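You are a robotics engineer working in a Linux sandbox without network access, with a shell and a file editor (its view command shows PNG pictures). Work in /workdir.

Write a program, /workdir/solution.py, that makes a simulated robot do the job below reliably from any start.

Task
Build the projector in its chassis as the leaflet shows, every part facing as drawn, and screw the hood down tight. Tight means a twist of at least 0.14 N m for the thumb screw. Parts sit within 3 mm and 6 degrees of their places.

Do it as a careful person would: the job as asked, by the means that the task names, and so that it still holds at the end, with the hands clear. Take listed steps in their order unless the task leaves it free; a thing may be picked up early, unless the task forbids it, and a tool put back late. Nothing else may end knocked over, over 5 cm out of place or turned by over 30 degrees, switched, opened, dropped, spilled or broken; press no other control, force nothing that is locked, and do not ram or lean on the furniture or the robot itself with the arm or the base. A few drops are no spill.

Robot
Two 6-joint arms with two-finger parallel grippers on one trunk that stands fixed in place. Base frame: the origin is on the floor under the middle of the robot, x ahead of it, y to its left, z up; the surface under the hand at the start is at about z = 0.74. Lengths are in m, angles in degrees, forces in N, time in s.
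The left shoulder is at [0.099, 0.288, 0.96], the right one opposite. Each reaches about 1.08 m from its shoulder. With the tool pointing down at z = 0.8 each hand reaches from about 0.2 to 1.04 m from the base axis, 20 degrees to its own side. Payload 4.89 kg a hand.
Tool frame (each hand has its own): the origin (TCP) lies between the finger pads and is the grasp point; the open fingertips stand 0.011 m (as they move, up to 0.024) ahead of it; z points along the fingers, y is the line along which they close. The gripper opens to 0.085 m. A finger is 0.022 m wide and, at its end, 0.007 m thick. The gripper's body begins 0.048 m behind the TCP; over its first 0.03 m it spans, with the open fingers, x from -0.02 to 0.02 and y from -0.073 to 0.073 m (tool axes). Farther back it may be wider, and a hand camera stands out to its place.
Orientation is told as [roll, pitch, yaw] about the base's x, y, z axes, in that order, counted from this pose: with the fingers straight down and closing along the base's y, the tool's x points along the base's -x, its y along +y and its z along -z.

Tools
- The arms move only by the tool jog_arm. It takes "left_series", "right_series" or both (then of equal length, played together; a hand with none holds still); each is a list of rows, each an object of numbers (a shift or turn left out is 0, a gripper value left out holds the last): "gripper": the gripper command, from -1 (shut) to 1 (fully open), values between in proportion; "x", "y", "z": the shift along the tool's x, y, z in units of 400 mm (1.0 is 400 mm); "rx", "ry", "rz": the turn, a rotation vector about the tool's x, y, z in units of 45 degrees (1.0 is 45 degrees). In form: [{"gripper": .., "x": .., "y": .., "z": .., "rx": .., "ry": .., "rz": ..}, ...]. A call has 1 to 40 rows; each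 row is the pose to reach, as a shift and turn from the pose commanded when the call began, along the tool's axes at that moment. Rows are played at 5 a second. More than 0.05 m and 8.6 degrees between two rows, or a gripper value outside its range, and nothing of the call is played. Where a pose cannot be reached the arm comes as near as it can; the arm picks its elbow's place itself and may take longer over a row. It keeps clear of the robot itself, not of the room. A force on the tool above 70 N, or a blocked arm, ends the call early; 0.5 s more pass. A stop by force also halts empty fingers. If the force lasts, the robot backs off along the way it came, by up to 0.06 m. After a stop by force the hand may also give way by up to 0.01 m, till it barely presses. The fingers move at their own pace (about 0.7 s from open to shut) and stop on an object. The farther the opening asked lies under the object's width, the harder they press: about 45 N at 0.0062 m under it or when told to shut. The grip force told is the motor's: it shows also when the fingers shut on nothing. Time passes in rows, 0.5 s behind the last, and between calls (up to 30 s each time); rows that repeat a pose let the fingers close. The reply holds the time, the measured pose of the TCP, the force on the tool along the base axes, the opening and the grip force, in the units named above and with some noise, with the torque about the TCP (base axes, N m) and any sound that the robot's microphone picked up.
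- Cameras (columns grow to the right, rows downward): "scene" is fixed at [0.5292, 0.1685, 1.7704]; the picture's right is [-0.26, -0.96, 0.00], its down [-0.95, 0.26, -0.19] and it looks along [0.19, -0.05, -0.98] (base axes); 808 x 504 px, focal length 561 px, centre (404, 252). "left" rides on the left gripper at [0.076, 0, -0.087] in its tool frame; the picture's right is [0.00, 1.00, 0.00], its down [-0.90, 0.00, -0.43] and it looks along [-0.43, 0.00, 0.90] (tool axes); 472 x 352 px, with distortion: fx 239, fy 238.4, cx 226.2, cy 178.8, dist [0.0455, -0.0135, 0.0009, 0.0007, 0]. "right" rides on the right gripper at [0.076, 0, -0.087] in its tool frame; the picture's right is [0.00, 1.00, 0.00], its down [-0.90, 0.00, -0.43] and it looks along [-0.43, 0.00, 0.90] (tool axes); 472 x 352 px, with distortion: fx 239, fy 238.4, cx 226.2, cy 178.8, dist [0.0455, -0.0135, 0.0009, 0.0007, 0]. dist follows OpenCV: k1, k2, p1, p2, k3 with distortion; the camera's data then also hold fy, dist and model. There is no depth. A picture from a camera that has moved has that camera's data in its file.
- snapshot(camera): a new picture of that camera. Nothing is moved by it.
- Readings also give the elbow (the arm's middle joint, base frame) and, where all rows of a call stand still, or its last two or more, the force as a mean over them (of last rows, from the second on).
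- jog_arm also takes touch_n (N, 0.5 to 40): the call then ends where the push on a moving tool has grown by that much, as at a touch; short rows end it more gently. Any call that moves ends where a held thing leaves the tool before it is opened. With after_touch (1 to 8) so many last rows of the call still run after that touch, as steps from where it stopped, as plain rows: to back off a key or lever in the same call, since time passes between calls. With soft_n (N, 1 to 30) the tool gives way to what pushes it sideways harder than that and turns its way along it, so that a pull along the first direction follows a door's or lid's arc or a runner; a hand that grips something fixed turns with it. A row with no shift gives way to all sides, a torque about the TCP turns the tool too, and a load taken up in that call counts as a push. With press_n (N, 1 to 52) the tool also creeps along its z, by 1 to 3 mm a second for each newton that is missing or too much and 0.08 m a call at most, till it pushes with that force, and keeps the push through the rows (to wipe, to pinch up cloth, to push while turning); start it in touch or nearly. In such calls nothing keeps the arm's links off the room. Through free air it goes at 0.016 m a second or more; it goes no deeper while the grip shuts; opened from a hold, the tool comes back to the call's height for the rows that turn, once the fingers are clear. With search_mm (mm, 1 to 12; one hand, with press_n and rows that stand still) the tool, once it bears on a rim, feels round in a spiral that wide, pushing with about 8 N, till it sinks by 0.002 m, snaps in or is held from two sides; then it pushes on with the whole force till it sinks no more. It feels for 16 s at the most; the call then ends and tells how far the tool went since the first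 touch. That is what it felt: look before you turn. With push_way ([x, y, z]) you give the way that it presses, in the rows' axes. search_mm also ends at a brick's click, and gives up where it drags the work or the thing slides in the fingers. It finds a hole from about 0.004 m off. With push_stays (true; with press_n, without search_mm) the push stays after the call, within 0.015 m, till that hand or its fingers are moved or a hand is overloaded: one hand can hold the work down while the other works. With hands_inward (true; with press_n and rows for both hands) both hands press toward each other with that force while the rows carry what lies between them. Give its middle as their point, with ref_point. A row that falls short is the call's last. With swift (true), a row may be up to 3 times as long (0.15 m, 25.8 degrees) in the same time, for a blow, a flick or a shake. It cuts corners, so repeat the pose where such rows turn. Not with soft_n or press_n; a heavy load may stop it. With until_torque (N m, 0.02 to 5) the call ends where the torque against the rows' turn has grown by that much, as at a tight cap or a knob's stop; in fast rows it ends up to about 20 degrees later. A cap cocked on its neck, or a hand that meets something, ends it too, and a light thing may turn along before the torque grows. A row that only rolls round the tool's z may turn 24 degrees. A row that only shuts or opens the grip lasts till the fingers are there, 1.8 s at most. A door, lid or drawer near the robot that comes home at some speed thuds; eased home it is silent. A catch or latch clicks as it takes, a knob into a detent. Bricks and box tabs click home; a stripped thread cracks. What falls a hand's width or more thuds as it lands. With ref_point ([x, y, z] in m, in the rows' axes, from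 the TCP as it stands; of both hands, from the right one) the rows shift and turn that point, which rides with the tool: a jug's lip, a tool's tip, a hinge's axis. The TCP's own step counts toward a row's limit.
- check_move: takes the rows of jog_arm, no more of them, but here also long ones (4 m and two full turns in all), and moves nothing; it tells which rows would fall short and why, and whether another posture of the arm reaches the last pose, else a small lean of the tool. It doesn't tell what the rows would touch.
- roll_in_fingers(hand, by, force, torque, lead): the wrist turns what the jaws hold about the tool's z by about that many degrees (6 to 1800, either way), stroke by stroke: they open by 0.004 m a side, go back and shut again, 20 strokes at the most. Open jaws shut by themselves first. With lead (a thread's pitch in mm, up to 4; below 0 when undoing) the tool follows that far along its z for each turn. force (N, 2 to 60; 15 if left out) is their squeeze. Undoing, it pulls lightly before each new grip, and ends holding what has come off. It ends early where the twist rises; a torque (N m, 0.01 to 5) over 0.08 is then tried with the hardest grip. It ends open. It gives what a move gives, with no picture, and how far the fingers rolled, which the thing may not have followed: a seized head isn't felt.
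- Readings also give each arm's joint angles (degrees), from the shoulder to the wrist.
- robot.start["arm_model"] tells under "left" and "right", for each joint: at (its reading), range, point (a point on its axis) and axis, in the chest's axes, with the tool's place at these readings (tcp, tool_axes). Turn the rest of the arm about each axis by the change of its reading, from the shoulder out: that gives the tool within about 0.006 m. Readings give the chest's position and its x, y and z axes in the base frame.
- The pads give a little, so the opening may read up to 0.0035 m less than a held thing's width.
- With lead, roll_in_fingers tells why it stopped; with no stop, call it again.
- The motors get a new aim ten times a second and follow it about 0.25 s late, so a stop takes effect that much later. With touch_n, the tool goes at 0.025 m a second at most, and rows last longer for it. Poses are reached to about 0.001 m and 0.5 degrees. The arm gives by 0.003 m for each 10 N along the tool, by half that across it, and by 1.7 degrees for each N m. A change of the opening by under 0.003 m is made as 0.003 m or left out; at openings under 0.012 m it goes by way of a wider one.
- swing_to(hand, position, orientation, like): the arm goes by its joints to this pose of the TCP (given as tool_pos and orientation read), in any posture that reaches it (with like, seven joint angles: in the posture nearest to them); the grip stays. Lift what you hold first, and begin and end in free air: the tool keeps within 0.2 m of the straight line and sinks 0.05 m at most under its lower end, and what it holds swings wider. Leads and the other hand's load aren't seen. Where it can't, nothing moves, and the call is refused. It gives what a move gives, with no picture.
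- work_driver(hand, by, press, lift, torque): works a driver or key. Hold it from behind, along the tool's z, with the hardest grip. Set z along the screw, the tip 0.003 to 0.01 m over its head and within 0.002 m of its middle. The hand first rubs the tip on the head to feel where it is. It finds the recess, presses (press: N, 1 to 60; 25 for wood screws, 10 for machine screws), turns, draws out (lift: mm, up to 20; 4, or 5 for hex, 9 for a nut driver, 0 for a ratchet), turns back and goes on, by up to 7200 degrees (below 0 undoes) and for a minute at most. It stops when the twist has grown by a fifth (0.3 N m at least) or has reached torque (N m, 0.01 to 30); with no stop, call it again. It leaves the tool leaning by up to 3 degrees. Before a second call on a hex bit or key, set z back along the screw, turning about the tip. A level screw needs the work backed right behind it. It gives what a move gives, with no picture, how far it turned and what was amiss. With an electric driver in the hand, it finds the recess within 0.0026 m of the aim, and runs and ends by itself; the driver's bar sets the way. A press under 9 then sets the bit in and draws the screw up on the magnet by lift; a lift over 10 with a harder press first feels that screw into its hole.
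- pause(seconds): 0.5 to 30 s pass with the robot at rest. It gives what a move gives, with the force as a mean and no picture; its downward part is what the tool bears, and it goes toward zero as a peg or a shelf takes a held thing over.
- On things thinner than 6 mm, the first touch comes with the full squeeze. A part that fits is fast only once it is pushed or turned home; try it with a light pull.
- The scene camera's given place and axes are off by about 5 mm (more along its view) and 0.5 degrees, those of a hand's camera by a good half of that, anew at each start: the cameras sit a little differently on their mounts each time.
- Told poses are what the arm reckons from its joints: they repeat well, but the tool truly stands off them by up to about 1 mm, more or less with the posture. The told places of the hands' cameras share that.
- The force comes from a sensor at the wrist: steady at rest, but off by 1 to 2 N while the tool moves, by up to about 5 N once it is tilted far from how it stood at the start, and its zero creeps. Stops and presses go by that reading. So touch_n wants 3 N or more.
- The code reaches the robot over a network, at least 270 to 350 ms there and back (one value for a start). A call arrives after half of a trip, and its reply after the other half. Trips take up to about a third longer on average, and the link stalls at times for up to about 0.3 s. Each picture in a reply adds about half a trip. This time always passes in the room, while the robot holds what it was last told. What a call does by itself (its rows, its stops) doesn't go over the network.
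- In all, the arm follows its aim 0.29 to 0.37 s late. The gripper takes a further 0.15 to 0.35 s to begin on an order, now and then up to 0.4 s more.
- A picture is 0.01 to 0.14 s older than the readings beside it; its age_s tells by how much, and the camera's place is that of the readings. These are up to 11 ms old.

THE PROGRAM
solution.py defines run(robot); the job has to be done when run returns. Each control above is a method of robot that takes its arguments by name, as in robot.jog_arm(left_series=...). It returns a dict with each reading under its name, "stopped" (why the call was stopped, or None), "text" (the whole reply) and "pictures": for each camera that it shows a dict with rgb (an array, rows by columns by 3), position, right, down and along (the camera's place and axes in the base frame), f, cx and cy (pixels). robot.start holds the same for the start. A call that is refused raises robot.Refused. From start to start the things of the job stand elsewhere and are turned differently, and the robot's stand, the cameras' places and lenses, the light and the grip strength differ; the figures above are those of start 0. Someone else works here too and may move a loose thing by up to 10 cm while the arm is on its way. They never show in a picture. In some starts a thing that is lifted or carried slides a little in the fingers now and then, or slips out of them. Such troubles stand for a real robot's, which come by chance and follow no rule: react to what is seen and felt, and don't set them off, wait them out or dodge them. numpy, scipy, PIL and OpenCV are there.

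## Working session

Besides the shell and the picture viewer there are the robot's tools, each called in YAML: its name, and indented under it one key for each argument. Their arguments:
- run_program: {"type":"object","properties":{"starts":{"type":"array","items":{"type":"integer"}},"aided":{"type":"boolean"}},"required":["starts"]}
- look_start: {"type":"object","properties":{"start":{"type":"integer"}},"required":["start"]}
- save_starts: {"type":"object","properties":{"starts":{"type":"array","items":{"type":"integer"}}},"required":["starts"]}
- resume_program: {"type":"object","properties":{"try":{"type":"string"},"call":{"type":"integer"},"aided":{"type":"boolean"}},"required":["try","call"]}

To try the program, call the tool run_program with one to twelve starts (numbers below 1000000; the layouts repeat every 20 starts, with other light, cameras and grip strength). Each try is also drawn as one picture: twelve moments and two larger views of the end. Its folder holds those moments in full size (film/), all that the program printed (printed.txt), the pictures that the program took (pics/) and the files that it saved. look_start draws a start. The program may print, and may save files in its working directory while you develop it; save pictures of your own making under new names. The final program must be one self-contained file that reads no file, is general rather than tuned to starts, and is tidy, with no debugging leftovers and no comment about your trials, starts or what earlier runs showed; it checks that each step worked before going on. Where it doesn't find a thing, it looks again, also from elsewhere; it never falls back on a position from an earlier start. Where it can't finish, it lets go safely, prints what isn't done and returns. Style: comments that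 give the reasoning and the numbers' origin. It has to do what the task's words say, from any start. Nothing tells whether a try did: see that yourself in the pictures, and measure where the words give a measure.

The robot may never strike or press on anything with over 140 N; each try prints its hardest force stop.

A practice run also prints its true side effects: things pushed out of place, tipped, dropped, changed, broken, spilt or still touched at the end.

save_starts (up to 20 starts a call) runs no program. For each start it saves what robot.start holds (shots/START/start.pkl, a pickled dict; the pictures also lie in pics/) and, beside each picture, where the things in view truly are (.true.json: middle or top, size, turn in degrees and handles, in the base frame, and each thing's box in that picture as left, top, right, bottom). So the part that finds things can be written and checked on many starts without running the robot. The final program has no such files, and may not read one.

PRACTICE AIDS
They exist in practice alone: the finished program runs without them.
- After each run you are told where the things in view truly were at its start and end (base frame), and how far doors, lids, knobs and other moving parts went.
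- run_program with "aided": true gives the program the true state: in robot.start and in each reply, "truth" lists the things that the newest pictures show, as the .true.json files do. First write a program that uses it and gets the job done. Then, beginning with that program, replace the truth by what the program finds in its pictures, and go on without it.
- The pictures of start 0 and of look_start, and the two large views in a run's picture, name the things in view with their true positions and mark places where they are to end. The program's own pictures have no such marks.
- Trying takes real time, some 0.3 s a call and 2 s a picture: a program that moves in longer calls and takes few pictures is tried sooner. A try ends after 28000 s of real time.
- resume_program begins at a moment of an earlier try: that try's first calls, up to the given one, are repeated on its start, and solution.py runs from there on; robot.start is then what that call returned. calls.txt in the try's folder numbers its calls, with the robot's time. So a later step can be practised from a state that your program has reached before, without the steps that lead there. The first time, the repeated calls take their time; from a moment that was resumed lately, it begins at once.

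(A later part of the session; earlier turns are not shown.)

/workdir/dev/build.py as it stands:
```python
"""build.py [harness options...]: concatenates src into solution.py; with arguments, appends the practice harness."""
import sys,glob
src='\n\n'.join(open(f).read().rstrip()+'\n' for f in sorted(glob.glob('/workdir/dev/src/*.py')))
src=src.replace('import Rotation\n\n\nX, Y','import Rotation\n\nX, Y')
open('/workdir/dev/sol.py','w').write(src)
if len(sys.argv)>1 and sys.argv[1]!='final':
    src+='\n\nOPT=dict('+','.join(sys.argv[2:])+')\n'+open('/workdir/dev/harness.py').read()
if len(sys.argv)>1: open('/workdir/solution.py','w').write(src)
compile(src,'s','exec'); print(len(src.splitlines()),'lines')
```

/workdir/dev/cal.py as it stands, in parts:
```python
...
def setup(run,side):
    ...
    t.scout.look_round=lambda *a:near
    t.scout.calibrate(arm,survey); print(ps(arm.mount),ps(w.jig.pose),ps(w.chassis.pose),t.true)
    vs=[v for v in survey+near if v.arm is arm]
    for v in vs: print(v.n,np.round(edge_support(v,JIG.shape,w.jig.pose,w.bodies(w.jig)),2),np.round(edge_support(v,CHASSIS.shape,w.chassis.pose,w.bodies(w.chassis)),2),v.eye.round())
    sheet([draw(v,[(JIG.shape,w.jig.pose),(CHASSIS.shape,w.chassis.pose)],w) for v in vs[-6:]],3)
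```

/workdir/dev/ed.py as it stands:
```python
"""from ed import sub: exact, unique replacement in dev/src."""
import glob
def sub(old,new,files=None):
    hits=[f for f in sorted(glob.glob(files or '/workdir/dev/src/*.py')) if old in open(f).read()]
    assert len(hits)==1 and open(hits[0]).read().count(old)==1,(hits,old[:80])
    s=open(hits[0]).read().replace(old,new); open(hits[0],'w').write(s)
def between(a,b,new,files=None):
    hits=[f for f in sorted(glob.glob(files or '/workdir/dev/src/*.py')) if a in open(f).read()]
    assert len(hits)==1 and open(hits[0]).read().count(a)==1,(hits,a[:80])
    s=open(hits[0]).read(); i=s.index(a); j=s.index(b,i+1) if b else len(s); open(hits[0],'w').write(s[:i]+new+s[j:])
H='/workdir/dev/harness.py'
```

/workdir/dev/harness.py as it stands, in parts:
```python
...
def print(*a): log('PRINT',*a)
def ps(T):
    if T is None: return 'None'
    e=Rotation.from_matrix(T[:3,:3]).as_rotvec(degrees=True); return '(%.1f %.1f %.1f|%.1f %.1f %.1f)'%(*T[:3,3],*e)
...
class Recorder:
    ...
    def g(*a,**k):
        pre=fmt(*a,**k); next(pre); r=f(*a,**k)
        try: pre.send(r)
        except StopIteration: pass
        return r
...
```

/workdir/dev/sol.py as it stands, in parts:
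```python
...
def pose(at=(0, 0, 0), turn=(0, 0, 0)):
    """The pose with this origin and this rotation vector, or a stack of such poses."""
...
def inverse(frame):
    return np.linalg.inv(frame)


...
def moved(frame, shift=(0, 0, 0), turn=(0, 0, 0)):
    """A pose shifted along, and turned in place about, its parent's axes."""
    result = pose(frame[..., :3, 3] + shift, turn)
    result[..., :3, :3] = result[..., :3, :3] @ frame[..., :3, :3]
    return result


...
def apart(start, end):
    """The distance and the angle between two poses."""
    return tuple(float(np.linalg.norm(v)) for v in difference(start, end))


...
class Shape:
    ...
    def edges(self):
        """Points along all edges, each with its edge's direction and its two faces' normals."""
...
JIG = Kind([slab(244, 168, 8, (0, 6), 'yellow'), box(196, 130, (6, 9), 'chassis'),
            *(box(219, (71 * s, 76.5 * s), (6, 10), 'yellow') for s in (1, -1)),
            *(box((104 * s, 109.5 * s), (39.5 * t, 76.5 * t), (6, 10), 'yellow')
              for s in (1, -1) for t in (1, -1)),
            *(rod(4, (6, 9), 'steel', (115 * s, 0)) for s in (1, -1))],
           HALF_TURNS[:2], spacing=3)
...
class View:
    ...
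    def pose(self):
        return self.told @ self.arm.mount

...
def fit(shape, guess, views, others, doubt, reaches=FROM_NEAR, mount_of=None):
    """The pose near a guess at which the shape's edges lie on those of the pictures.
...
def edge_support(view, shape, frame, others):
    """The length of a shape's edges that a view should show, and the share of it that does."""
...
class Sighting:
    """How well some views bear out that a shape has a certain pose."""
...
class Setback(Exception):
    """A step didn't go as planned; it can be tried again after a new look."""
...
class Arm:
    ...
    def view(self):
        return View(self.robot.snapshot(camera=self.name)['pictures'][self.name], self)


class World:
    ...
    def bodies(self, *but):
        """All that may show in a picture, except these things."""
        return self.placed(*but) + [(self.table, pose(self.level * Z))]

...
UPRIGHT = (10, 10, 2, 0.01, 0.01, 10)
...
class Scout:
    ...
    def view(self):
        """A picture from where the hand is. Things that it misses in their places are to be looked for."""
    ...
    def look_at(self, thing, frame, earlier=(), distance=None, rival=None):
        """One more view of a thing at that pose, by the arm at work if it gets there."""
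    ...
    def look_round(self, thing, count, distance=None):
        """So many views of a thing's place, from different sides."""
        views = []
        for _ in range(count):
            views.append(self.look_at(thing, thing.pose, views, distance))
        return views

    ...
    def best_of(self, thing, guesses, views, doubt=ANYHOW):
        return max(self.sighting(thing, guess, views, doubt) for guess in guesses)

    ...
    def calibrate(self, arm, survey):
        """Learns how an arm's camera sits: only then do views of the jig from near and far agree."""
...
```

```bash
cd /workdir/dev; export OMP_NUM_THREADS=1; python - <<'E'
s=open('cal.py').read()
s=s.replace("    t.scout.calibrate(arm,survey); print(","    t.scout.look_at=lambda th,p,e:e[0]\n    with suppress(Setback): t.scout.calibrate(arm,survey)\n    print(")
s=s.replace("for v in vs[-6:]],3)","for v in sorted(vs,key=lambda v:edge_support(v,JIG.shape,w.jig.pose,w.bodies(w.jig))[1] or 1)[:3]],3)")
open('cal.py','w').write(s)
E
python cal.py 021:80 left; grep "start45\|start95\|start96" out/cal4.txt;  grep -h "calibrated" /workdir/runs/020_start45/log.txt | cut -c1-220
```

```text
['left', 'left', 'left', 'left', 'left'] (830.4 68.9 740.5|0.0 -0.0 -90.1)
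(-0.6 -4.6 -4.7|-1.1 -0.1 0.5) (830.8 68.5 759.2|-0.0 0.0 -90.8) (831.8 68.8 750.3|0.0 -0.0 -91.1) [830.  70. 740.]
5 [2164.14    0.32] [272.99   0.57] [ 458.  399. 1170.]
7 [3527.11    0.52] [1258.97    0.45] [ 688.  399. 1169.]
9 [1960.12    0.5 ] [778.57   0.33] [ 753.  328. 1137.]
11 [3791.9     0.58] [950.48   0.68] [ 633.  100. 1155.]
13 [3505.      0.62] [1134.31    0.47] [ 458.  120. 1171.]
37 [3668.62    0.3 ] [1321.29    0.34] [713. 185. 934.]
39 [3385.08    0.41] [1141.54    0.33] [748. -75. 936.]
41 [3656.28    0.42] [1234.29    0.55] [918.  19. 977.]
44 [3355.91    0.43] [1232.28    0.36] [913. 211. 936.]
46 [3575.02    0.39] [1180.95    0.38] [918. 120. 976.]
/024_start95 r 0.90 0.85 e1.0 again 0 7s
/024_start95 l 0.91 0.85 e3.0 again 0 7s
/024_start96 l 0.87 0.82 e1.8 again 0 7s
/024_start96 r 0.90 0.83 e3.0 again 0 7s
/020_start45 r 0.90 0.87 e2.6 again 0 8s
/020_start45 l 0.86 0.77 e3.0 again 0 8s
[ 34    78s c  20] calibrated right mount (2.3 1.3 2.6|0.2 0.3 -0.1) jig (728.9 19.8 741.9|-0.0 0.0 90.0) chassis (729.0 19.8 742.3|-0.0 0.0 -90.0) ERR(-1.0 -0.2 2.3 yaw 0 tilt 0/0)
[ 46   116s c  25] calibrated left mount (1.7 3.1 -0.7|-0.1 0.1 0.0) jig (730.9 19.1 742.4|-0.0 0.0 90.0) chassis (730.9 19.1 742.7|-0.0 -0.0 -90.0) ERR(0.9 -0.9 2.7 yaw -0 tilt 0/0)
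```

View /workdir/dev/out/m.png

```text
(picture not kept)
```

```bash
cd /workdir/dev; export OMP_NUM_THREADS=1; cat > cal5.py <<'E'
from cal import *
t,arm,survey,near=setup('021:80','left'); w=t.world; jig=w.jig; views=[v for v in survey+near if v.arm is arm]; g,c=jig.pose,w.chassis.pose
for mode in ('fixed','follow'):
  for widest in (8,12,16,24,32):
    arm.mount,jig.pose,w.chassis.pose,w.level=pose(),g,c,g[2,3]; o=[]
    for r in np.geomspace(widest,2,7):
        jig.pose=fit(JIG.shape,jig.pose,views,w.bodies(jig),UPRIGHT,(r,),arm); o.append('%.1f'%jig.pose[2,3])
        if mode=='follow': w.level=jig.pose[2,3]; w.chassis.pose=jig.pose@inverse(g)@c
    s=Sighting(JIG.shape,jig.pose,views,w.bodies(jig)); print(mode,widest,' '.join(o),ps(arm.mount),'%.2f %.2f'%(s.share,s.worst))
E
python cal5.py
```

```text
fixed 8 741.3 741.0 740.9 740.8 740.6 740.6 740.5 (-1.4 -1.3 -1.7|0.3 0.2 -0.2) 0.89 0.86
fixed 12 742.3 741.2 741.0 740.8 740.7 740.6 740.5 (-1.4 -1.3 -1.7|0.3 0.2 -0.2) 0.89 0.86
fixed 16 746.9 744.6 741.3 740.9 740.8 740.6 740.6 (-1.4 -1.3 -1.7|0.3 0.2 -0.2) 0.89 0.85
fixed 24 749.2 754.7 757.0 759.4 765.0 765.9 765.1 (0.3 20.2 -16.8|1.4 -0.3 0.3) 0.58 0.38
fixed 32 749.9 755.0 756.9 757.6 764.2 766.3 765.5 (0.3 20.4 -16.9|1.4 -0.3 0.2) 0.57 0.38
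follow 8 741.3 741.0 740.8 740.7 740.6 740.5 740.5 (-1.4 -1.3 -1.7|0.3 0.2 -0.2) 0.89 0.86
follow 12 742.3 741.3 741.1 740.8 740.7 740.5 740.5 (-1.4 -1.3 -1.7|0.3 0.2 -0.2) 0.89 0.86
follow 16 746.9 741.7 741.2 740.9 740.7 740.6 740.5 (-1.4 -1.3 -1.7|0.3 0.2 -0.2) 0.89 0.86
follow 24 749.2 747.8 741.6 741.1 740.8 740.6 740.5 (-1.4 -1.3 -1.7|0.3 0.2 -0.2) 0.89 0.86
follow 32 749.9 750.5 743.4 741.2 740.8 740.6 740.5 (-1.4 -1.3 -1.7|0.3 0.2 -0.2) 0.89 0.86
```

```bash
cd /workdir/dev; export OMP_NUM_THREADS=1; python - <<'E'
from ed import *
between("""    def calibrate(self, arm, survey):
""","""    def sort_plates""",'''    def align(self, arm, views, reaches):
        """Fits an arm's camera mount and the jig, with the chassis in it and the table under it, to the views."""
        world, jig = self.world, self.world.jig
        inside = inverse(jig.pose) @ world.chassis.pose
        for reach in reaches:
            jig.pose = fit(JIG.shape, jig.pose, views, world.bodies(jig), UPRIGHT, (reach,), arm)
            world.level, world.chassis.pose = jig.pose[2, 3], jig.pose @ inside

    def calibrate(self, arm, survey):
        """Learns how an arm's camera sits: only then do views of the jig from near and far agree."""
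        world, jig, self.arm = self.world, self.world.jig, arm
        near, outset = self.look_round(jig, 5), (arm.mount, world.level, jig.pose, world.chassis.pose)
        # The mount's error can shift a near view by some 20 pixels, so the fit may catch on the wrong
        # ones of the jig's parallel edges. Then it begins afresh, with a new view and another reach.
        for widest in (24, 32, 12, 28, 16, 8):
            arm.mount, world.level, jig.pose, world.chassis.pose = outset
            views = [view for view in survey + near if view.arm is arm]
            for reaches in (np.geomspace(widest, 3, 6), (12, 8, 5, 3), (2, 1.5)):
                self.align(arm, views, reaches)
                world.chassis.pose = self.best_of(world.chassis, jig.pose @ JIG.alike, near, UPRIGHT).pose
            # A right fit matches 0.7 of the edges in every view, a wrong one under half in some.
            if Sighting(JIG.shape, jig.pose, views, world.bodies(jig)).worst > 0.56:
                return
            near = near[1:] + [self.look_at(jig, jig.pose, near)]
        raise Setback(f'the views of the {arm.name} camera do not agree')

''')
E
cat > cal4.py <<'E'
"""The real calibrate() on recorded views, as they are (k=0) and with further mount errors."""
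from cal import *
from multiprocessing import Pool
def one(a):
    t,arm,survey,near=setup(*a); w=t.world; t.scout.look_round=lambda *a:near; views=[v for v in survey+near if v.arm is arm]
    R=np.random.default_rng(int(a[0][-2:])+len(a[1])); told=[v.told for v in views]
    for k in range(int(sys.argv[1])):
        n=[]; t.scout.look_at=lambda th,p,e:(n.append(1),e[0])[1]; t0=time.process_time()
        if k:
            E=M@pose(R.normal(0,(3,3,6)),R.normal(0,.4,3))
            for v,T in zip(views,told): v.told=T@E
            arm.mount=pose(); w.chassis.pose=w.jig.pose=moved(J,R.normal(0,4,3),R.normal(0,.4)*Z); w.level=740
        try: t.scout.calibrate(arm,survey)
        except Setback: print(a,k,'FAILED')
        if not k: M,J=arm.mount,w.jig.pose
        s=Sighting(JIG.shape,w.jig.pose,views,w.bodies(w.jig))
        print(a[0][-12:],a[1][0]+str(k),'%.2f %.2f %.1f yaw %.0f again %d %.0fs'%(s.share,s.worst,np.linalg.norm(w.chassis.pose[:3,3]-t.true),apart(w.chassis.pose,pose(turn=-90*Z))[1],len(n),time.process_time()-t0),flush=True)
if __name__=='__main__':
    Pool(2).map(one,[(d,s) for a in sys.argv[2:] for d in sorted(glob.glob('/workdir/runs/'+a+'*')) for s in ('right','left')],1)
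E
python cal4.py 2 025 024 021 020 019 017 > out/cal4.txt; wc -l out/cal4.txt; sort -k4 -n out/cal4.txt | head -4; sort -k5 -n out/cal4.txt | tail -8; grep -v "yaw [01] again 0" out/cal4.txt
```

```text
Still running in the background as job /tmp/bash_jobs.1000/90f7012a0e04 (pid 11134).
```

```bash
cat /tmp/bash_jobs.1000/90f7012a0e04/stdout /tmp/bash_jobs.1000/90f7012a0e04/stderr
```

```text
232 out/cal4.txt
/025_start98 r0 0.81 0.70 0.2 yaw 0 again 0 7s
/025_start98 r1 0.81 0.70 0.2 yaw 0 again 0 7s
/020_start45 l1 0.86 0.75 3.0 yaw 0 again 0 9s
025_start101 l0 0.84 0.75 0.7 yaw 0 again 0 7s
/024_start96 r1 0.91 0.84 2.5 yaw 0 again 0 8s
/017_start49 r0 0.89 0.86 2.6 yaw 0 again 0 9s
/020_start45 l0 0.86 0.76 3.0 yaw 0 again 0 9s
/020_start45 l1 0.86 0.75 3.0 yaw 0 again 0 9s
/024_start95 l0 0.91 0.85 3.0 yaw 0 again 0 7s
/024_start95 l1 0.91 0.85 3.0 yaw 0 again 0 7s
/017_start45 l0 0.87 0.80 3.3 yaw 0 again 0 8s
/017_start45 l1 0.87 0.80 3.3 yaw 0 again 0 8s
```

```bash
cd /workdir/dev; python build.py dev
```

```text
2102 lines
```

run_program:
  starts: [100,105,111,112,113,114,115,116,117,118,119,120]
  aided: true

```text
start 100: the program ran to its end; ended at 1391 s after 400 calls; force stops 0; side effects: none; picture: runs/026_start100/film.png
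truly, at the start (base frame, m): finned lamp block middle [0.961, 0.376, 0.761], turned -176.0 degrees; blue light funnel middle [0.695, 0.247, 0.761], turned -15.0 degrees; fresnel lens middle [0.89, 0.395, 0.767], turned -90.0 degrees; picture panel middle [0.89, 0.355, 0.767], turned -90.0 degrees; fresnel lens middle [0.89, 0.275, 0.767], turned -90.0 degrees; fold mirror middle [0.89, 0.315, 0.767], turned -90.0 degrees; lens unit middle [0.653, 0.133, 0.76], turned -25.0 degrees; cooling fan middle [0.742, -0.078, 0.76], turned 175.0 degrees; driver board middle [0.89, 0.235, 0.765], turned -90.0 degrees; projector hood middle [0.753, -0.225, 0.774], turned -17.0 degrees; thumb screw middle [0.622, 0.029, 0.751], turned -15.0 degrees; thumb screw middle [0.821, -0.084, 0.751], turned 81.0 degrees
truly, at the end (base frame, m): lens unit middle [0.778, 0.002, 0.77], turned -90.0 degrees; projector hood middle [0.83, 0.07, 0.784], turned -90.0 degrees; thumb screw middle [0.778, 0.155, 0.802], turned 134.0 degrees; thumb screw middle [0.882, -0.015, 0.802], turned -158.0 degrees

start 105: the program ran to its end; ended at 1406 s after 416 calls; force stops 0; side effects: none; picture: runs/026_start105/film.png
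truly, at the start (base frame, m): finned lamp block middle [0.635, 0.174, 0.761], turned -126.0 degrees; blue light funnel middle [0.905, 0.319, 0.761], turned -36.0 degrees; fresnel lens middle [0.79, 0.345, 0.767], turned -90.0 degrees; picture panel middle [0.79, 0.305, 0.767], turned -90.0 degrees; fresnel lens middle [0.79, 0.225, 0.767], turned -90.0 degrees; fold mirror middle [0.79, 0.265, 0.767], turned -90.0 degrees; lens unit middle [0.522, -0.034, 0.76], turned -110.0 degrees; cooling fan middle [0.531, 0.079, 0.76], turned 1.0 degrees; driver board middle [0.79, 0.185, 0.765], turned -90.0 degrees; projector hood middle [0.69, -0.331, 0.774], turned -174.0 degrees; thumb screw middle [0.618, 0.062, 0.751], turned -89.0 degrees; thumb screw middle [0.659, 0.271, 0.751], turned 15.0 degrees; projector chassis middle [0.73, 0.02, 0.772], turned -90.0 degrees; projector leaflet middle [0.969, -0.021, 0.873], turned -94.0 degrees
truly, at the end (base frame, m): lens unit middle [0.677, -0.047, 0.77], turned -90.0 degrees; projector hood middle [0.73, 0.02, 0.784], turned -90.0 degrees; thumb screw middle [0.678, 0.105, 0.802], turned 147.0 degrees; thumb screw middle [0.782, -0.065, 0.802], turned 136.0 degrees

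start 111: the program ran to its end; ended at 1666 s after 552 calls; force stops 0; side effects: none; picture: runs/026_start111/film.png
truly, at the start (base frame, m): finned lamp block middle [0.751, 0.059, 0.761], turned -98.0 degrees; blue light funnel middle [0.725, 0.131, 0.761], turned 38.0 degrees; fresnel lens middle [0.89, 0.195, 0.767], turned -90.0 degrees; picture panel middle [0.89, 0.155, 0.767], turned -90.0 degrees; fresnel lens middle [0.89, 0.075, 0.767], turned -90.0 degrees; fold mirror middle [0.89, 0.115, 0.767], turned -90.0 degrees; lens unit middle [0.72, 0.258, 0.76], turned -126.0 degrees; cooling fan middle [0.721, -0.308, 0.76], turned 109.0 degrees; driver board middle [0.89, 0.035, 0.765], turned -90.0 degrees; projector hood middle [0.693, -0.466, 0.774], turned 72.0 degrees; thumb screw middle [0.663, -0.074, 0.751], turned 172.0 degrees; thumb screw middle [0.933, -0.207, 0.751], turned -111.0 degrees; projector chassis middle [0.83, -0.13, 0.772], turned -90.0 degrees
truly, at the end (base frame, m): finned lamp block middle [0.858, -0.054, 0.771], turned -90.0 degrees; blue light funnel middle [0.858, -0.091, 0.771], turned -90.0 degrees; lens unit middle [0.778, -0.198, 0.77], turned -90.0 degrees; projector hood middle [0.83, -0.13, 0.784], turned -90.0 degrees; thumb screw middle [0.882, -0.215, 0.802], turned -163.0 degrees; thumb screw middle [0.778, -0.045, 0.802], turned -151.0 degrees

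start 112: the program ran to its end; ended at 1410 s after 433 calls; force stops 0; side effects: none; picture: runs/026_start112/film.png
truly, at the start (base frame, m): finned lamp block middle [0.704, 0.131, 0.761], turned 100.0 degrees; blue light funnel middle [0.747, 0.223, 0.761], turned -11.0 degrees; fresnel lens middle [0.89, 0.295, 0.767], turned -90.0 degrees; picture panel middle [0.89, 0.255, 0.767], turned -90.0 degrees; fresnel lens middle [0.89, 0.175, 0.767], turned -90.0 degrees; fold mirror middle [0.89, 0.215, 0.767], turned -90.0 degrees; lens unit middle [0.788, -0.173, 0.76], turned 113.0 degrees; cooling fan middle [0.674, 0.239, 0.76], turned 37.0 degrees; driver board middle [0.89, 0.135, 0.765], turned -90.0 degrees; projector hood middle [0.849, -0.359, 0.774], turned -85.0 degrees; thumb screw middle [0.727, -0.234, 0.751], turned -172.0 degrees; thumb screw middle [0.931, -0.102, 0.751], turned 51.0 degrees; projector chassis middle [0.83, -0.03, 0.772], turned -90.0 degrees
truly, at the end (base frame, m): finned lamp block middle [0.857, 0.046, 0.771], turned -90.0 degrees; blue light funnel middle [0.858, 0.009, 0.771], turned -90.0 degrees; fresnel lens middle [0.858, -0.024, 0.772], turned -90.0 degrees; picture panel middle [0.858, -0.045, 0.772], turned -90.0 degrees; fresnel lens middle [0.858, -0.066, 0.772], turned -90.0 degrees; fold mirror middle [0.859, -0.098, 0.772], turned -45.0 degrees; lens unit middle [0.779, -0.099, 0.77], turned -90.0 degrees; cooling fan middle [0.795, 0.026, 0.77], turned 90.0 degrees; driver board middle [0.784, -0.032, 0.77], turned 0.0 degrees; projector hood middle [0.83, -0.03, 0.784], turned -90.0 degrees; thumb screw middle [0.882, -0.115, 0.802], turned -165.0 degrees; thumb screw middle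 [0.778, 0.054, 0.802], turned -145.0 degrees

start 113: the program ran to its end; ended at 1481 s after 458 calls; force stops 0; side effects: none; picture: runs/026_start113/film.png
truly, at the start (base frame, m): finned lamp block middle [0.537, 0.258, 0.761], turned 119.0 degrees; blue light funnel middle [0.565, 0.126, 0.761], turned -106.0 degrees; fresnel lens middle [0.69, 0.195, 0.767], turned -90.0 degrees; picture panel middle [0.69, 0.155, 0.767], turned -90.0 degrees; fresnel lens middle [0.69, 0.075, 0.767], turned -90.0 degrees; fold mirror middle [0.69, 0.115, 0.767], turned -90.0 degrees; lens unit middle [0.486, -0.04, 0.76], turned 69.0 degrees; cooling fan middle [0.785, 0.056, 0.76], turned -78.0 degrees; driver board middle [0.69, 0.035, 0.765], turned -90.0 degrees; projector hood middle [0.555, -0.421, 0.774], turned 132.0 degrees; thumb screw middle [0.453, -0.122, 0.751], turned -95.0 degrees; thumb screw middle [0.585, 0.015, 0.751], turned -34.0 degrees; projector chassis middle [0.63, -0.13, 0.772], turned -90.0 degrees; projector leaflet middle [0.878, -0.24, 0.873], turned -74.0 degrees
truly, at the end (base frame, m): finned lamp block middle [0.657, -0.054, 0.771], turned -90.0 degrees; blue light funnel middle [0.658, -0.091, 0.771], turned -89.0 degrees; fresnel lens middle [0.659, -0.166, 0.772], turned 90.0 degrees; picture panel middle [0.658, -0.145, 0.772], turned -89.0 degrees; fresnel lens middle [0.658, -0.124, 0.772], turned -89.0 degrees; lens unit middle [0.579, -0.199, 0.77], turned -90.0 degrees; projector hood middle [0.63, -0.131, 0.784], turned -90.0 degrees; thumb screw middle [0.578, -0.045, 0.802], turned -153.0 degrees; thumb screw middle [0.682, -0.215, 0.802], turned 137.0 degrees

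start 114: the program ran to its end; ended at 1470 s after 432 calls; force stops 0; side effects: none; picture: runs/026_start114/film.png
truly, at the start (base frame, m): finned lamp block middle [0.662, 0.073, 0.761], turned -168.0 degrees; blue light funnel middle [0.772, 0.235, 0.761], turned -139.0 degrees; fresnel lens middle [0.89, 0.245, 0.767], turned -90.0 degrees; picture panel middle [0.89, 0.205, 0.767], turned -90.0 degrees; fresnel lens middle [0.89, 0.125, 0.767], turned -90.0 degrees; fold mirror middle [0.89, 0.165, 0.767], turned -90.0 degrees; lens unit middle [0.69, -0.029, 0.76], turned -8.0 degrees; cooling fan middle [0.721, 0.031, 0.76], turned -73.0 degrees; driver board middle [0.89, 0.085, 0.765], turned -90.0 degrees; projector hood middle [0.853, -0.414, 0.774], turned 3.0 degrees; thumb screw middle [0.931, -0.108, 0.751], turned 102.0 degrees; thumb screw middle [0.609, -0.015, 0.751], turned -151.0 degrees; projector chassis middle [0.83, -0.08, 0.772], turned -90.0 degrees
truly, at the end (base frame, m): lens unit middle [0.778, -0.148, 0.77], turned -90.0 degrees; projector hood middle [0.83, -0.08, 0.784], turned -90.0 degrees; thumb screw middle [0.882, -0.165, 0.802], turned 112.0 degrees; thumb screw middle [0.778, 0.005, 0.802], turned -161.0 degrees

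start 115: the program ran to its end; ended at 1360 s after 399 calls; force stops 0; side effects: none; picture: runs/026_start115/film.png
truly, at the start (base frame, m): finned lamp block middle [0.554, 0.29, 0.761], turned 166.0 degrees; blue light funnel middle [0.531, 0.002, 0.761], turned -101.0 degrees; fresnel lens middle [0.74, 0.295, 0.767], turned -90.0 degrees; picture panel middle [0.74, 0.255, 0.767], turned -90.0 degrees; fresnel lens middle [0.74, 0.175, 0.767], turned -90.0 degrees; fold mirror middle [0.74, 0.215, 0.767], turned -90.0 degrees; lens unit middle [0.833, 0.323, 0.76], turned 134.0 degrees; cooling fan middle [0.642, -0.179, 0.76], turned -125.0 degrees; driver board middle [0.74, 0.135, 0.765], turned -90.0 degrees; projector hood middle [0.7, -0.318, 0.774], turned -94.0 degrees; thumb screw middle [0.476, -0.21, 0.751], turned 161.0 degrees; thumb screw middle [0.502, -0.266, 0.751], turned 93.0 degrees; projector chassis middle [0.68, -0.03, 0.772], turned -90.0 degrees; projector leaflet middle [0.944, -0.104, 0.873], turned -73.0 degrees
truly, at the end (base frame, m): finned lamp block middle [0.708, 0.046, 0.771], turned -90.0 degrees; blue light funnel middle [0.708, 0.009, 0.771], turned -90.0 degrees; fresnel lens middle [0.708, -0.066, 0.772], turned -90.0 degrees; picture panel middle [0.708, -0.045, 0.772], turned -90.0 degrees; fresnel lens middle [0.708, -0.024, 0.772], turned -90.0 degrees; lens unit middle [0.628, -0.098, 0.77], turned -90.0 degrees; driver board middle [0.634, -0.032, 0.77], turned 0.0 degrees; projector hood middle [0.68, -0.03, 0.784], turned -90.0 degrees; thumb screw middle [0.732, -0.115, 0.802], turned -174.0 degrees; thumb screw middle [0.628, 0.055, 0.802], turned -155.0 degrees

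start 116: the program ran to its end; ended at 1441 s after 448 calls; force stops 0; side effects: none; picture: runs/026_start116/film.png
truly, at the start (base frame, m): finned lamp block middle [0.518, 0.404, 0.761], turned -29.0 degrees; blue light funnel middle [0.641, 0.484, 0.761], turned 139.0 degrees; fresnel lens middle [0.69, 0.345, 0.767], turned -90.0 degrees; picture panel middle [0.69, 0.305, 0.767], turned -90.0 degrees; fresnel lens middle [0.69, 0.225, 0.767], turned -90.0 degrees; fold mirror middle [0.69, 0.265, 0.767], turned -90.0 degrees; lens unit middle [0.544, 0.285, 0.76], turned -155.0 degrees; cooling fan middle [0.579, 0.387, 0.76], turned 99.0 degrees; driver board middle [0.69, 0.185, 0.765], turned -90.0 degrees; projector hood middle [0.575, -0.295, 0.774], turned -37.0 degrees; thumb screw middle [0.473, 0.0, 0.751], turned 52.0 degrees; thumb screw middle [0.542, -0.124, 0.751], turned -89.0 degrees; projector chassis middle [0.63, 0.02, 0.772], turned -90.0 degrees; projector leaflet middle [0.883, -0.046, 0.873], turned -103.0 degrees
truly, at the end (base frame, m): lens unit middle [0.578, -0.048, 0.77], turned -90.0 degrees; projector hood middle [0.63, 0.02, 0.784], turned -90.0 degrees; thumb screw middle [0.578, 0.105, 0.802], turned 134.0 degrees; thumb screw middle [0.682, -0.065, 0.802], turned -172.0 degrees

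start 117: the program ran to its end; ended at 1390 s after 429 calls; force stops 0; side effects: none; picture: runs/026_start117/film.png
truly, at the start (base frame, m): finned lamp block middle [0.661, 0.147, 0.761], turned -28.0 degrees; blue light funnel middle [0.722, 0.303, 0.761], turned 113.0 degrees; fresnel lens middle [0.84, 0.395, 0.767], turned -90.0 degrees; picture panel middle [0.84, 0.355, 0.767], turned -90.0 degrees; fresnel lens middle [0.84, 0.275, 0.767], turned -90.0 degrees; fold mirror middle [0.84, 0.315, 0.767], turned -90.0 degrees; lens unit middle [0.747, 0.461, 0.76], turned -36.0 degrees; cooling fan middle [0.591, 0.094, 0.76], turned -17.0 degrees; driver board middle [0.84, 0.235, 0.765], turned -90.0 degrees; projector hood middle [0.78, -0.231, 0.774], turned 100.0 degrees; thumb screw middle [0.91, 0.01, 0.751], turned -45.0 degrees; thumb screw middle [0.586, -0.096, 0.751], turned -79.0 degrees; projector chassis middle [0.78, 0.07, 0.772], turned -90.0 degrees
truly, at the end (base frame, m): lens unit middle [0.727, 0.002, 0.77], turned -90.0 degrees; projector hood middle [0.78, 0.07, 0.784], turned -90.0 degrees; thumb screw middle [0.832, -0.015, 0.802], turned 126.0 degrees; thumb screw middle [0.728, 0.155, 0.802], turned -152.0 degrees

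start 118: the program ran to its end; ended at 1359 s after 404 calls; force stops 0; side effects: none; picture: runs/026_start118/film.png
truly, at the start (base frame, m): finned lamp block middle [0.612, 0.479, 0.761], turned 39.0 degrees; blue light funnel middle [0.529, 0.339, 0.761], turned -163.0 degrees; fresnel lens middle [0.69, 0.395, 0.767], turned -90.0 degrees; picture panel middle [0.69, 0.355, 0.767], turned -90.0 degrees; fresnel lens middle [0.69, 0.275, 0.767], turned -90.0 degrees; fold mirror middle [0.69, 0.315, 0.767], turned -90.0 degrees; lens unit middle [0.44, 0.198, 0.76], turned -99.0 degrees; cooling fan middle [0.723, 0.117, 0.76], turned -8.0 degrees; driver board middle [0.69, 0.235, 0.765], turned -90.0 degrees; projector hood middle [0.656, -0.21, 0.774], turned 79.0 degrees; thumb screw middle [0.47, 0.123, 0.751], turned -138.0 degrees; thumb screw middle [0.449, 0.014, 0.751], turned -80.0 degrees; projector chassis middle [0.63, 0.07, 0.772], turned -90.0 degrees; projector leaflet middle [0.904, 0.05, 0.873], turned -99.0 degrees
truly, at the end (base frame, m): lens unit middle [0.579, 0.002, 0.77], turned -90.0 degrees; projector hood middle [0.631, 0.07, 0.784], turned -90.0 degrees; thumb screw middle [0.682, -0.015, 0.802], turned -178.0 degrees; thumb screw middle [0.578, 0.155, 0.802], turned 131.0 degrees

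start 119: the program ran to its end; ended at 1459 s after 430 calls; force stops 0; side effects: none; picture: runs/026_start119/film.png
truly, at the start (base frame, m): finned lamp block middle [0.601, 0.181, 0.761], turned 70.0 degrees; blue light funnel middle [0.972, 0.254, 0.761], turned 35.0 degrees; fresnel lens middle [0.84, 0.295, 0.767], turned -90.0 degrees; picture panel middle [0.84, 0.255, 0.767], turned -90.0 degrees; fresnel lens middle [0.84, 0.175, 0.767], turned -90.0 degrees; fold mirror middle [0.84, 0.215, 0.767], turned -90.0 degrees; lens unit middle [0.776, 0.38, 0.76], turned -124.0 degrees; cooling fan middle [0.808, -0.213, 0.76], turned -146.0 degrees; driver board middle [0.84, 0.135, 0.765], turned -90.0 degrees; projector hood middle [0.655, -0.375, 0.774], turned -67.0 degrees; thumb screw middle [0.896, -0.281, 0.751], turned -146.0 degrees; thumb screw middle [0.64, 0.091, 0.751], turned -96.0 degrees; projector chassis middle [0.78, -0.03, 0.772], turned -90.0 degrees; projector leaflet middle [1.058, -0.087, 0.873], turned -88.0 degrees
truly, at the end (base frame, m): lens unit middle [0.728, -0.099, 0.77], turned -90.0 degrees; projector hood middle [0.781, -0.031, 0.784], turned -90.0 degrees; thumb screw middle [0.832, -0.116, 0.802], turned -155.0 degrees; thumb screw middle [0.728, 0.054, 0.802], turned 136.0 degrees

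start 120: the program ran to its end; ended at 1437 s after 430 calls; force stops 0; side effects: none; picture: runs/026_start120/film.png
truly, at the start (base frame, m): finned lamp block middle [0.961, 0.376, 0.761], turned -176.0 degrees; blue light funnel middle [0.695, 0.247, 0.761], turned -15.0 degrees; fresnel lens middle [0.89, 0.395, 0.767], turned -90.0 degrees; picture panel middle [0.89, 0.355, 0.767], turned -90.0 degrees; fresnel lens middle [0.89, 0.275, 0.767], turned -90.0 degrees; fold mirror middle [0.89, 0.315, 0.767], turned -90.0 degrees; lens unit middle [0.653, 0.133, 0.76], turned -25.0 degrees; cooling fan middle [0.742, -0.078, 0.76], turned 175.0 degrees; driver board middle [0.89, 0.235, 0.765], turned -90.0 degrees; projector hood middle [0.753, -0.225, 0.774], turned -17.0 degrees; thumb screw middle [0.622, 0.029, 0.751], turned -15.0 degrees; thumb screw middle [0.821, -0.084, 0.751], turned 81.0 degrees
truly, at the end (base frame, m): lens unit middle [0.778, 0.001, 0.77], turned -90.0 degrees; projector hood middle [0.83, 0.07, 0.784], turned -90.0 degrees; thumb screw middle [0.778, 0.155, 0.802], turned 142.0 degrees; thumb screw middle [0.882, -0.015, 0.802], turned -165.0 degrees
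```

```bash
cd /workdir; for d in runs/026_*; do echo == $d; grep -E "PRINT|CRASH" $d/log.txt | cut -c1-150 | head -8; done; grep -h "calibrated" runs/026_*/log.txt | sed -e 's/.*ERR//; s/ yaw.*//' | tr '\n' ' '; echo; grep -c "study FAILED" runs/026_*/log.txt | tr '\n' ' '; cd dev; cp -r src out/src_026; python build.py final; python -m pyflakes ../solution.py 2>&1 | head; awk 'length>118' ../solution.py | wc -l; grep -n -i "truth\|open(\|pickle\|start [0-9]" ../solution.py; head -40 ../solution.py
```

```text
== runs/026_start100
[400  1391s c 226] PRINT The projector is built and its hood is screwed down tight.
== runs/026_start105
[416  1406s c 195] PRINT The projector is built and its hood is screwed down tight.
== runs/026_start111
[227   588s c 168] PRINT Setback in trying to fit the mirror: the mirror does not go down.
[239   618s c 168] PRINT Setback in trying to put down the mirror: the mirror does not go down.
[310   795s c 179] PRINT Setback in trying to fit the lens unit: the lens unit has slipped out of the fingers.
[552  1666s c 220] PRINT The projector is built and its hood is screwed down tight.
== runs/026_start112
[433  1409s c 237] PRINT The projector is built and its hood is screwed down tight.
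== runs/026_start113
[344   897s c 281] PRINT Setback in trying to fit the first thumb screw: the first thumb screw has slipped out of the fingers.
[458  1481s c 312] PRINT The projector is built and its hood is screwed down tight.
== runs/026_start114
[432  1470s c 216] PRINT The projector is built and its hood is screwed down tight.
== runs/026_start115
[399  1359s c 190] PRINT The projector is built and its hood is screwed down tight.
== runs/026_start116
[288   742s c 165] PRINT Setback in trying to fit the hood: the hood is not where it was.
[448  1441s c 190] PRINT The projector is built and its hood is screwed down tight.
== runs/026_start117
[315   796s c 189] PRINT Setback in trying to fit the hood: the hood has slipped out of the fingers.
[429  1390s c 212] PRINT The projector is built and its hood is screwed down tight.
== runs/026_start118
[404  1358s c 203] PRINT The projector is built and its hood is screwed down tight.
== runs/026_start119
[430  1459s c 200] PRINT The projector is built and its hood is screwed down tight.
== runs/026_start120
[430  1437s c 230] PRINT The projector is built and its hood is screwed down tight.
(0.3 -0.6 0.2 (0.9 -0.4 1.0 (-0.6 -0.1 -0.6 (1.1 -0.2 1.2 (0.3 0.3 -0.8 (-0.4 -0.9 0.8 (0.5 -0.3 0.4 (-0.3 0.2 1.1 (-0.2 0.2 0.5 (-0.0 -0.5 0.7 (-0.1 -0.0 0.1 (0.8 -0.8 1.0 (-0.8 1.0 0.4 (1.1 0.0 1.0 (-0.1 -0.2 0.4 (0.9 0.0 0.3 (0.1 1.0 0.9 (0.7 -0.0 1.2 (0.5 -0.1 -0.2 (-0.9 -0.2 1.6 (0.1 -0.9 -1.5 (-0.1 0.1 1.4 (-0.3 0.1 0.2 (-0.3 0.3 0.6 
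runs/026_start100/log.txt:0 runs/026_start105/log.txt:0 runs/026_start111/log.txt:0 runs/026_start112/log.txt:0 runs/026_start113/log.txt:0 runs/026_start114/log.txt:0 runs/026_start115/log.txt:0 runs/026_start116/log.txt:0 runs/026_start117/log.txt:0 runs/026_start118/log.txt:0 runs/026_start119/log.txt:0 runs/026_start120/log.txt:0 1991 lines
python3.13: No module named pyflakes
0
"""Builds the projector of the leaflet in its chassis and screws the hood down.

The program knows what each thing looks like, as a few convex solids with their colours,
but not where it is. It finds the things with the hand cameras: first by colour, then to a
fraction of a millimetre by their edges. Each part is then brought to its seat by one loop:
look where it is, plan a grip that suits both that place and the seat, carry it, and look
again. The same loop serves when a part has been moved, has slipped out of the fingers, or
has to be put down and taken anew because no single grip will do.

Lengths are in mm and angles in degrees, except in the calls to the robot.
"""
import itertools
from collections import namedtuple
from contextlib import suppress
from functools import cached_property, lru_cache

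import cv2
import numpy as np
from scipy.optimize import linear_sum_assignment
from scipy.spatial import ConvexHull, cKDTree
from scipy.spatial.transform import Rotation

X, Y, Z = np.eye(3)
LOT = np.random.default_rng(0)


# ---------------------------------------------------------------------------
# Poses (4 x 4 matrices) and shapes
# ---------------------------------------------------------------------------

def pose(at=(0, 0, 0), turn=(0, 0, 0)):
    """The pose with this origin and this rotation vector, or a stack of such poses."""
    at, turn = np.broadcast_arrays(at, turn)
    result = np.tile(np.eye(4), at.shape[:-1] + (1, 1))
    result[..., :3, :3] = Rotation.from_rotvec(np.array(turn, float), degrees=True).as_matrix()
    result[..., :3, 3] = at
    return result


def inverse(frame):
```

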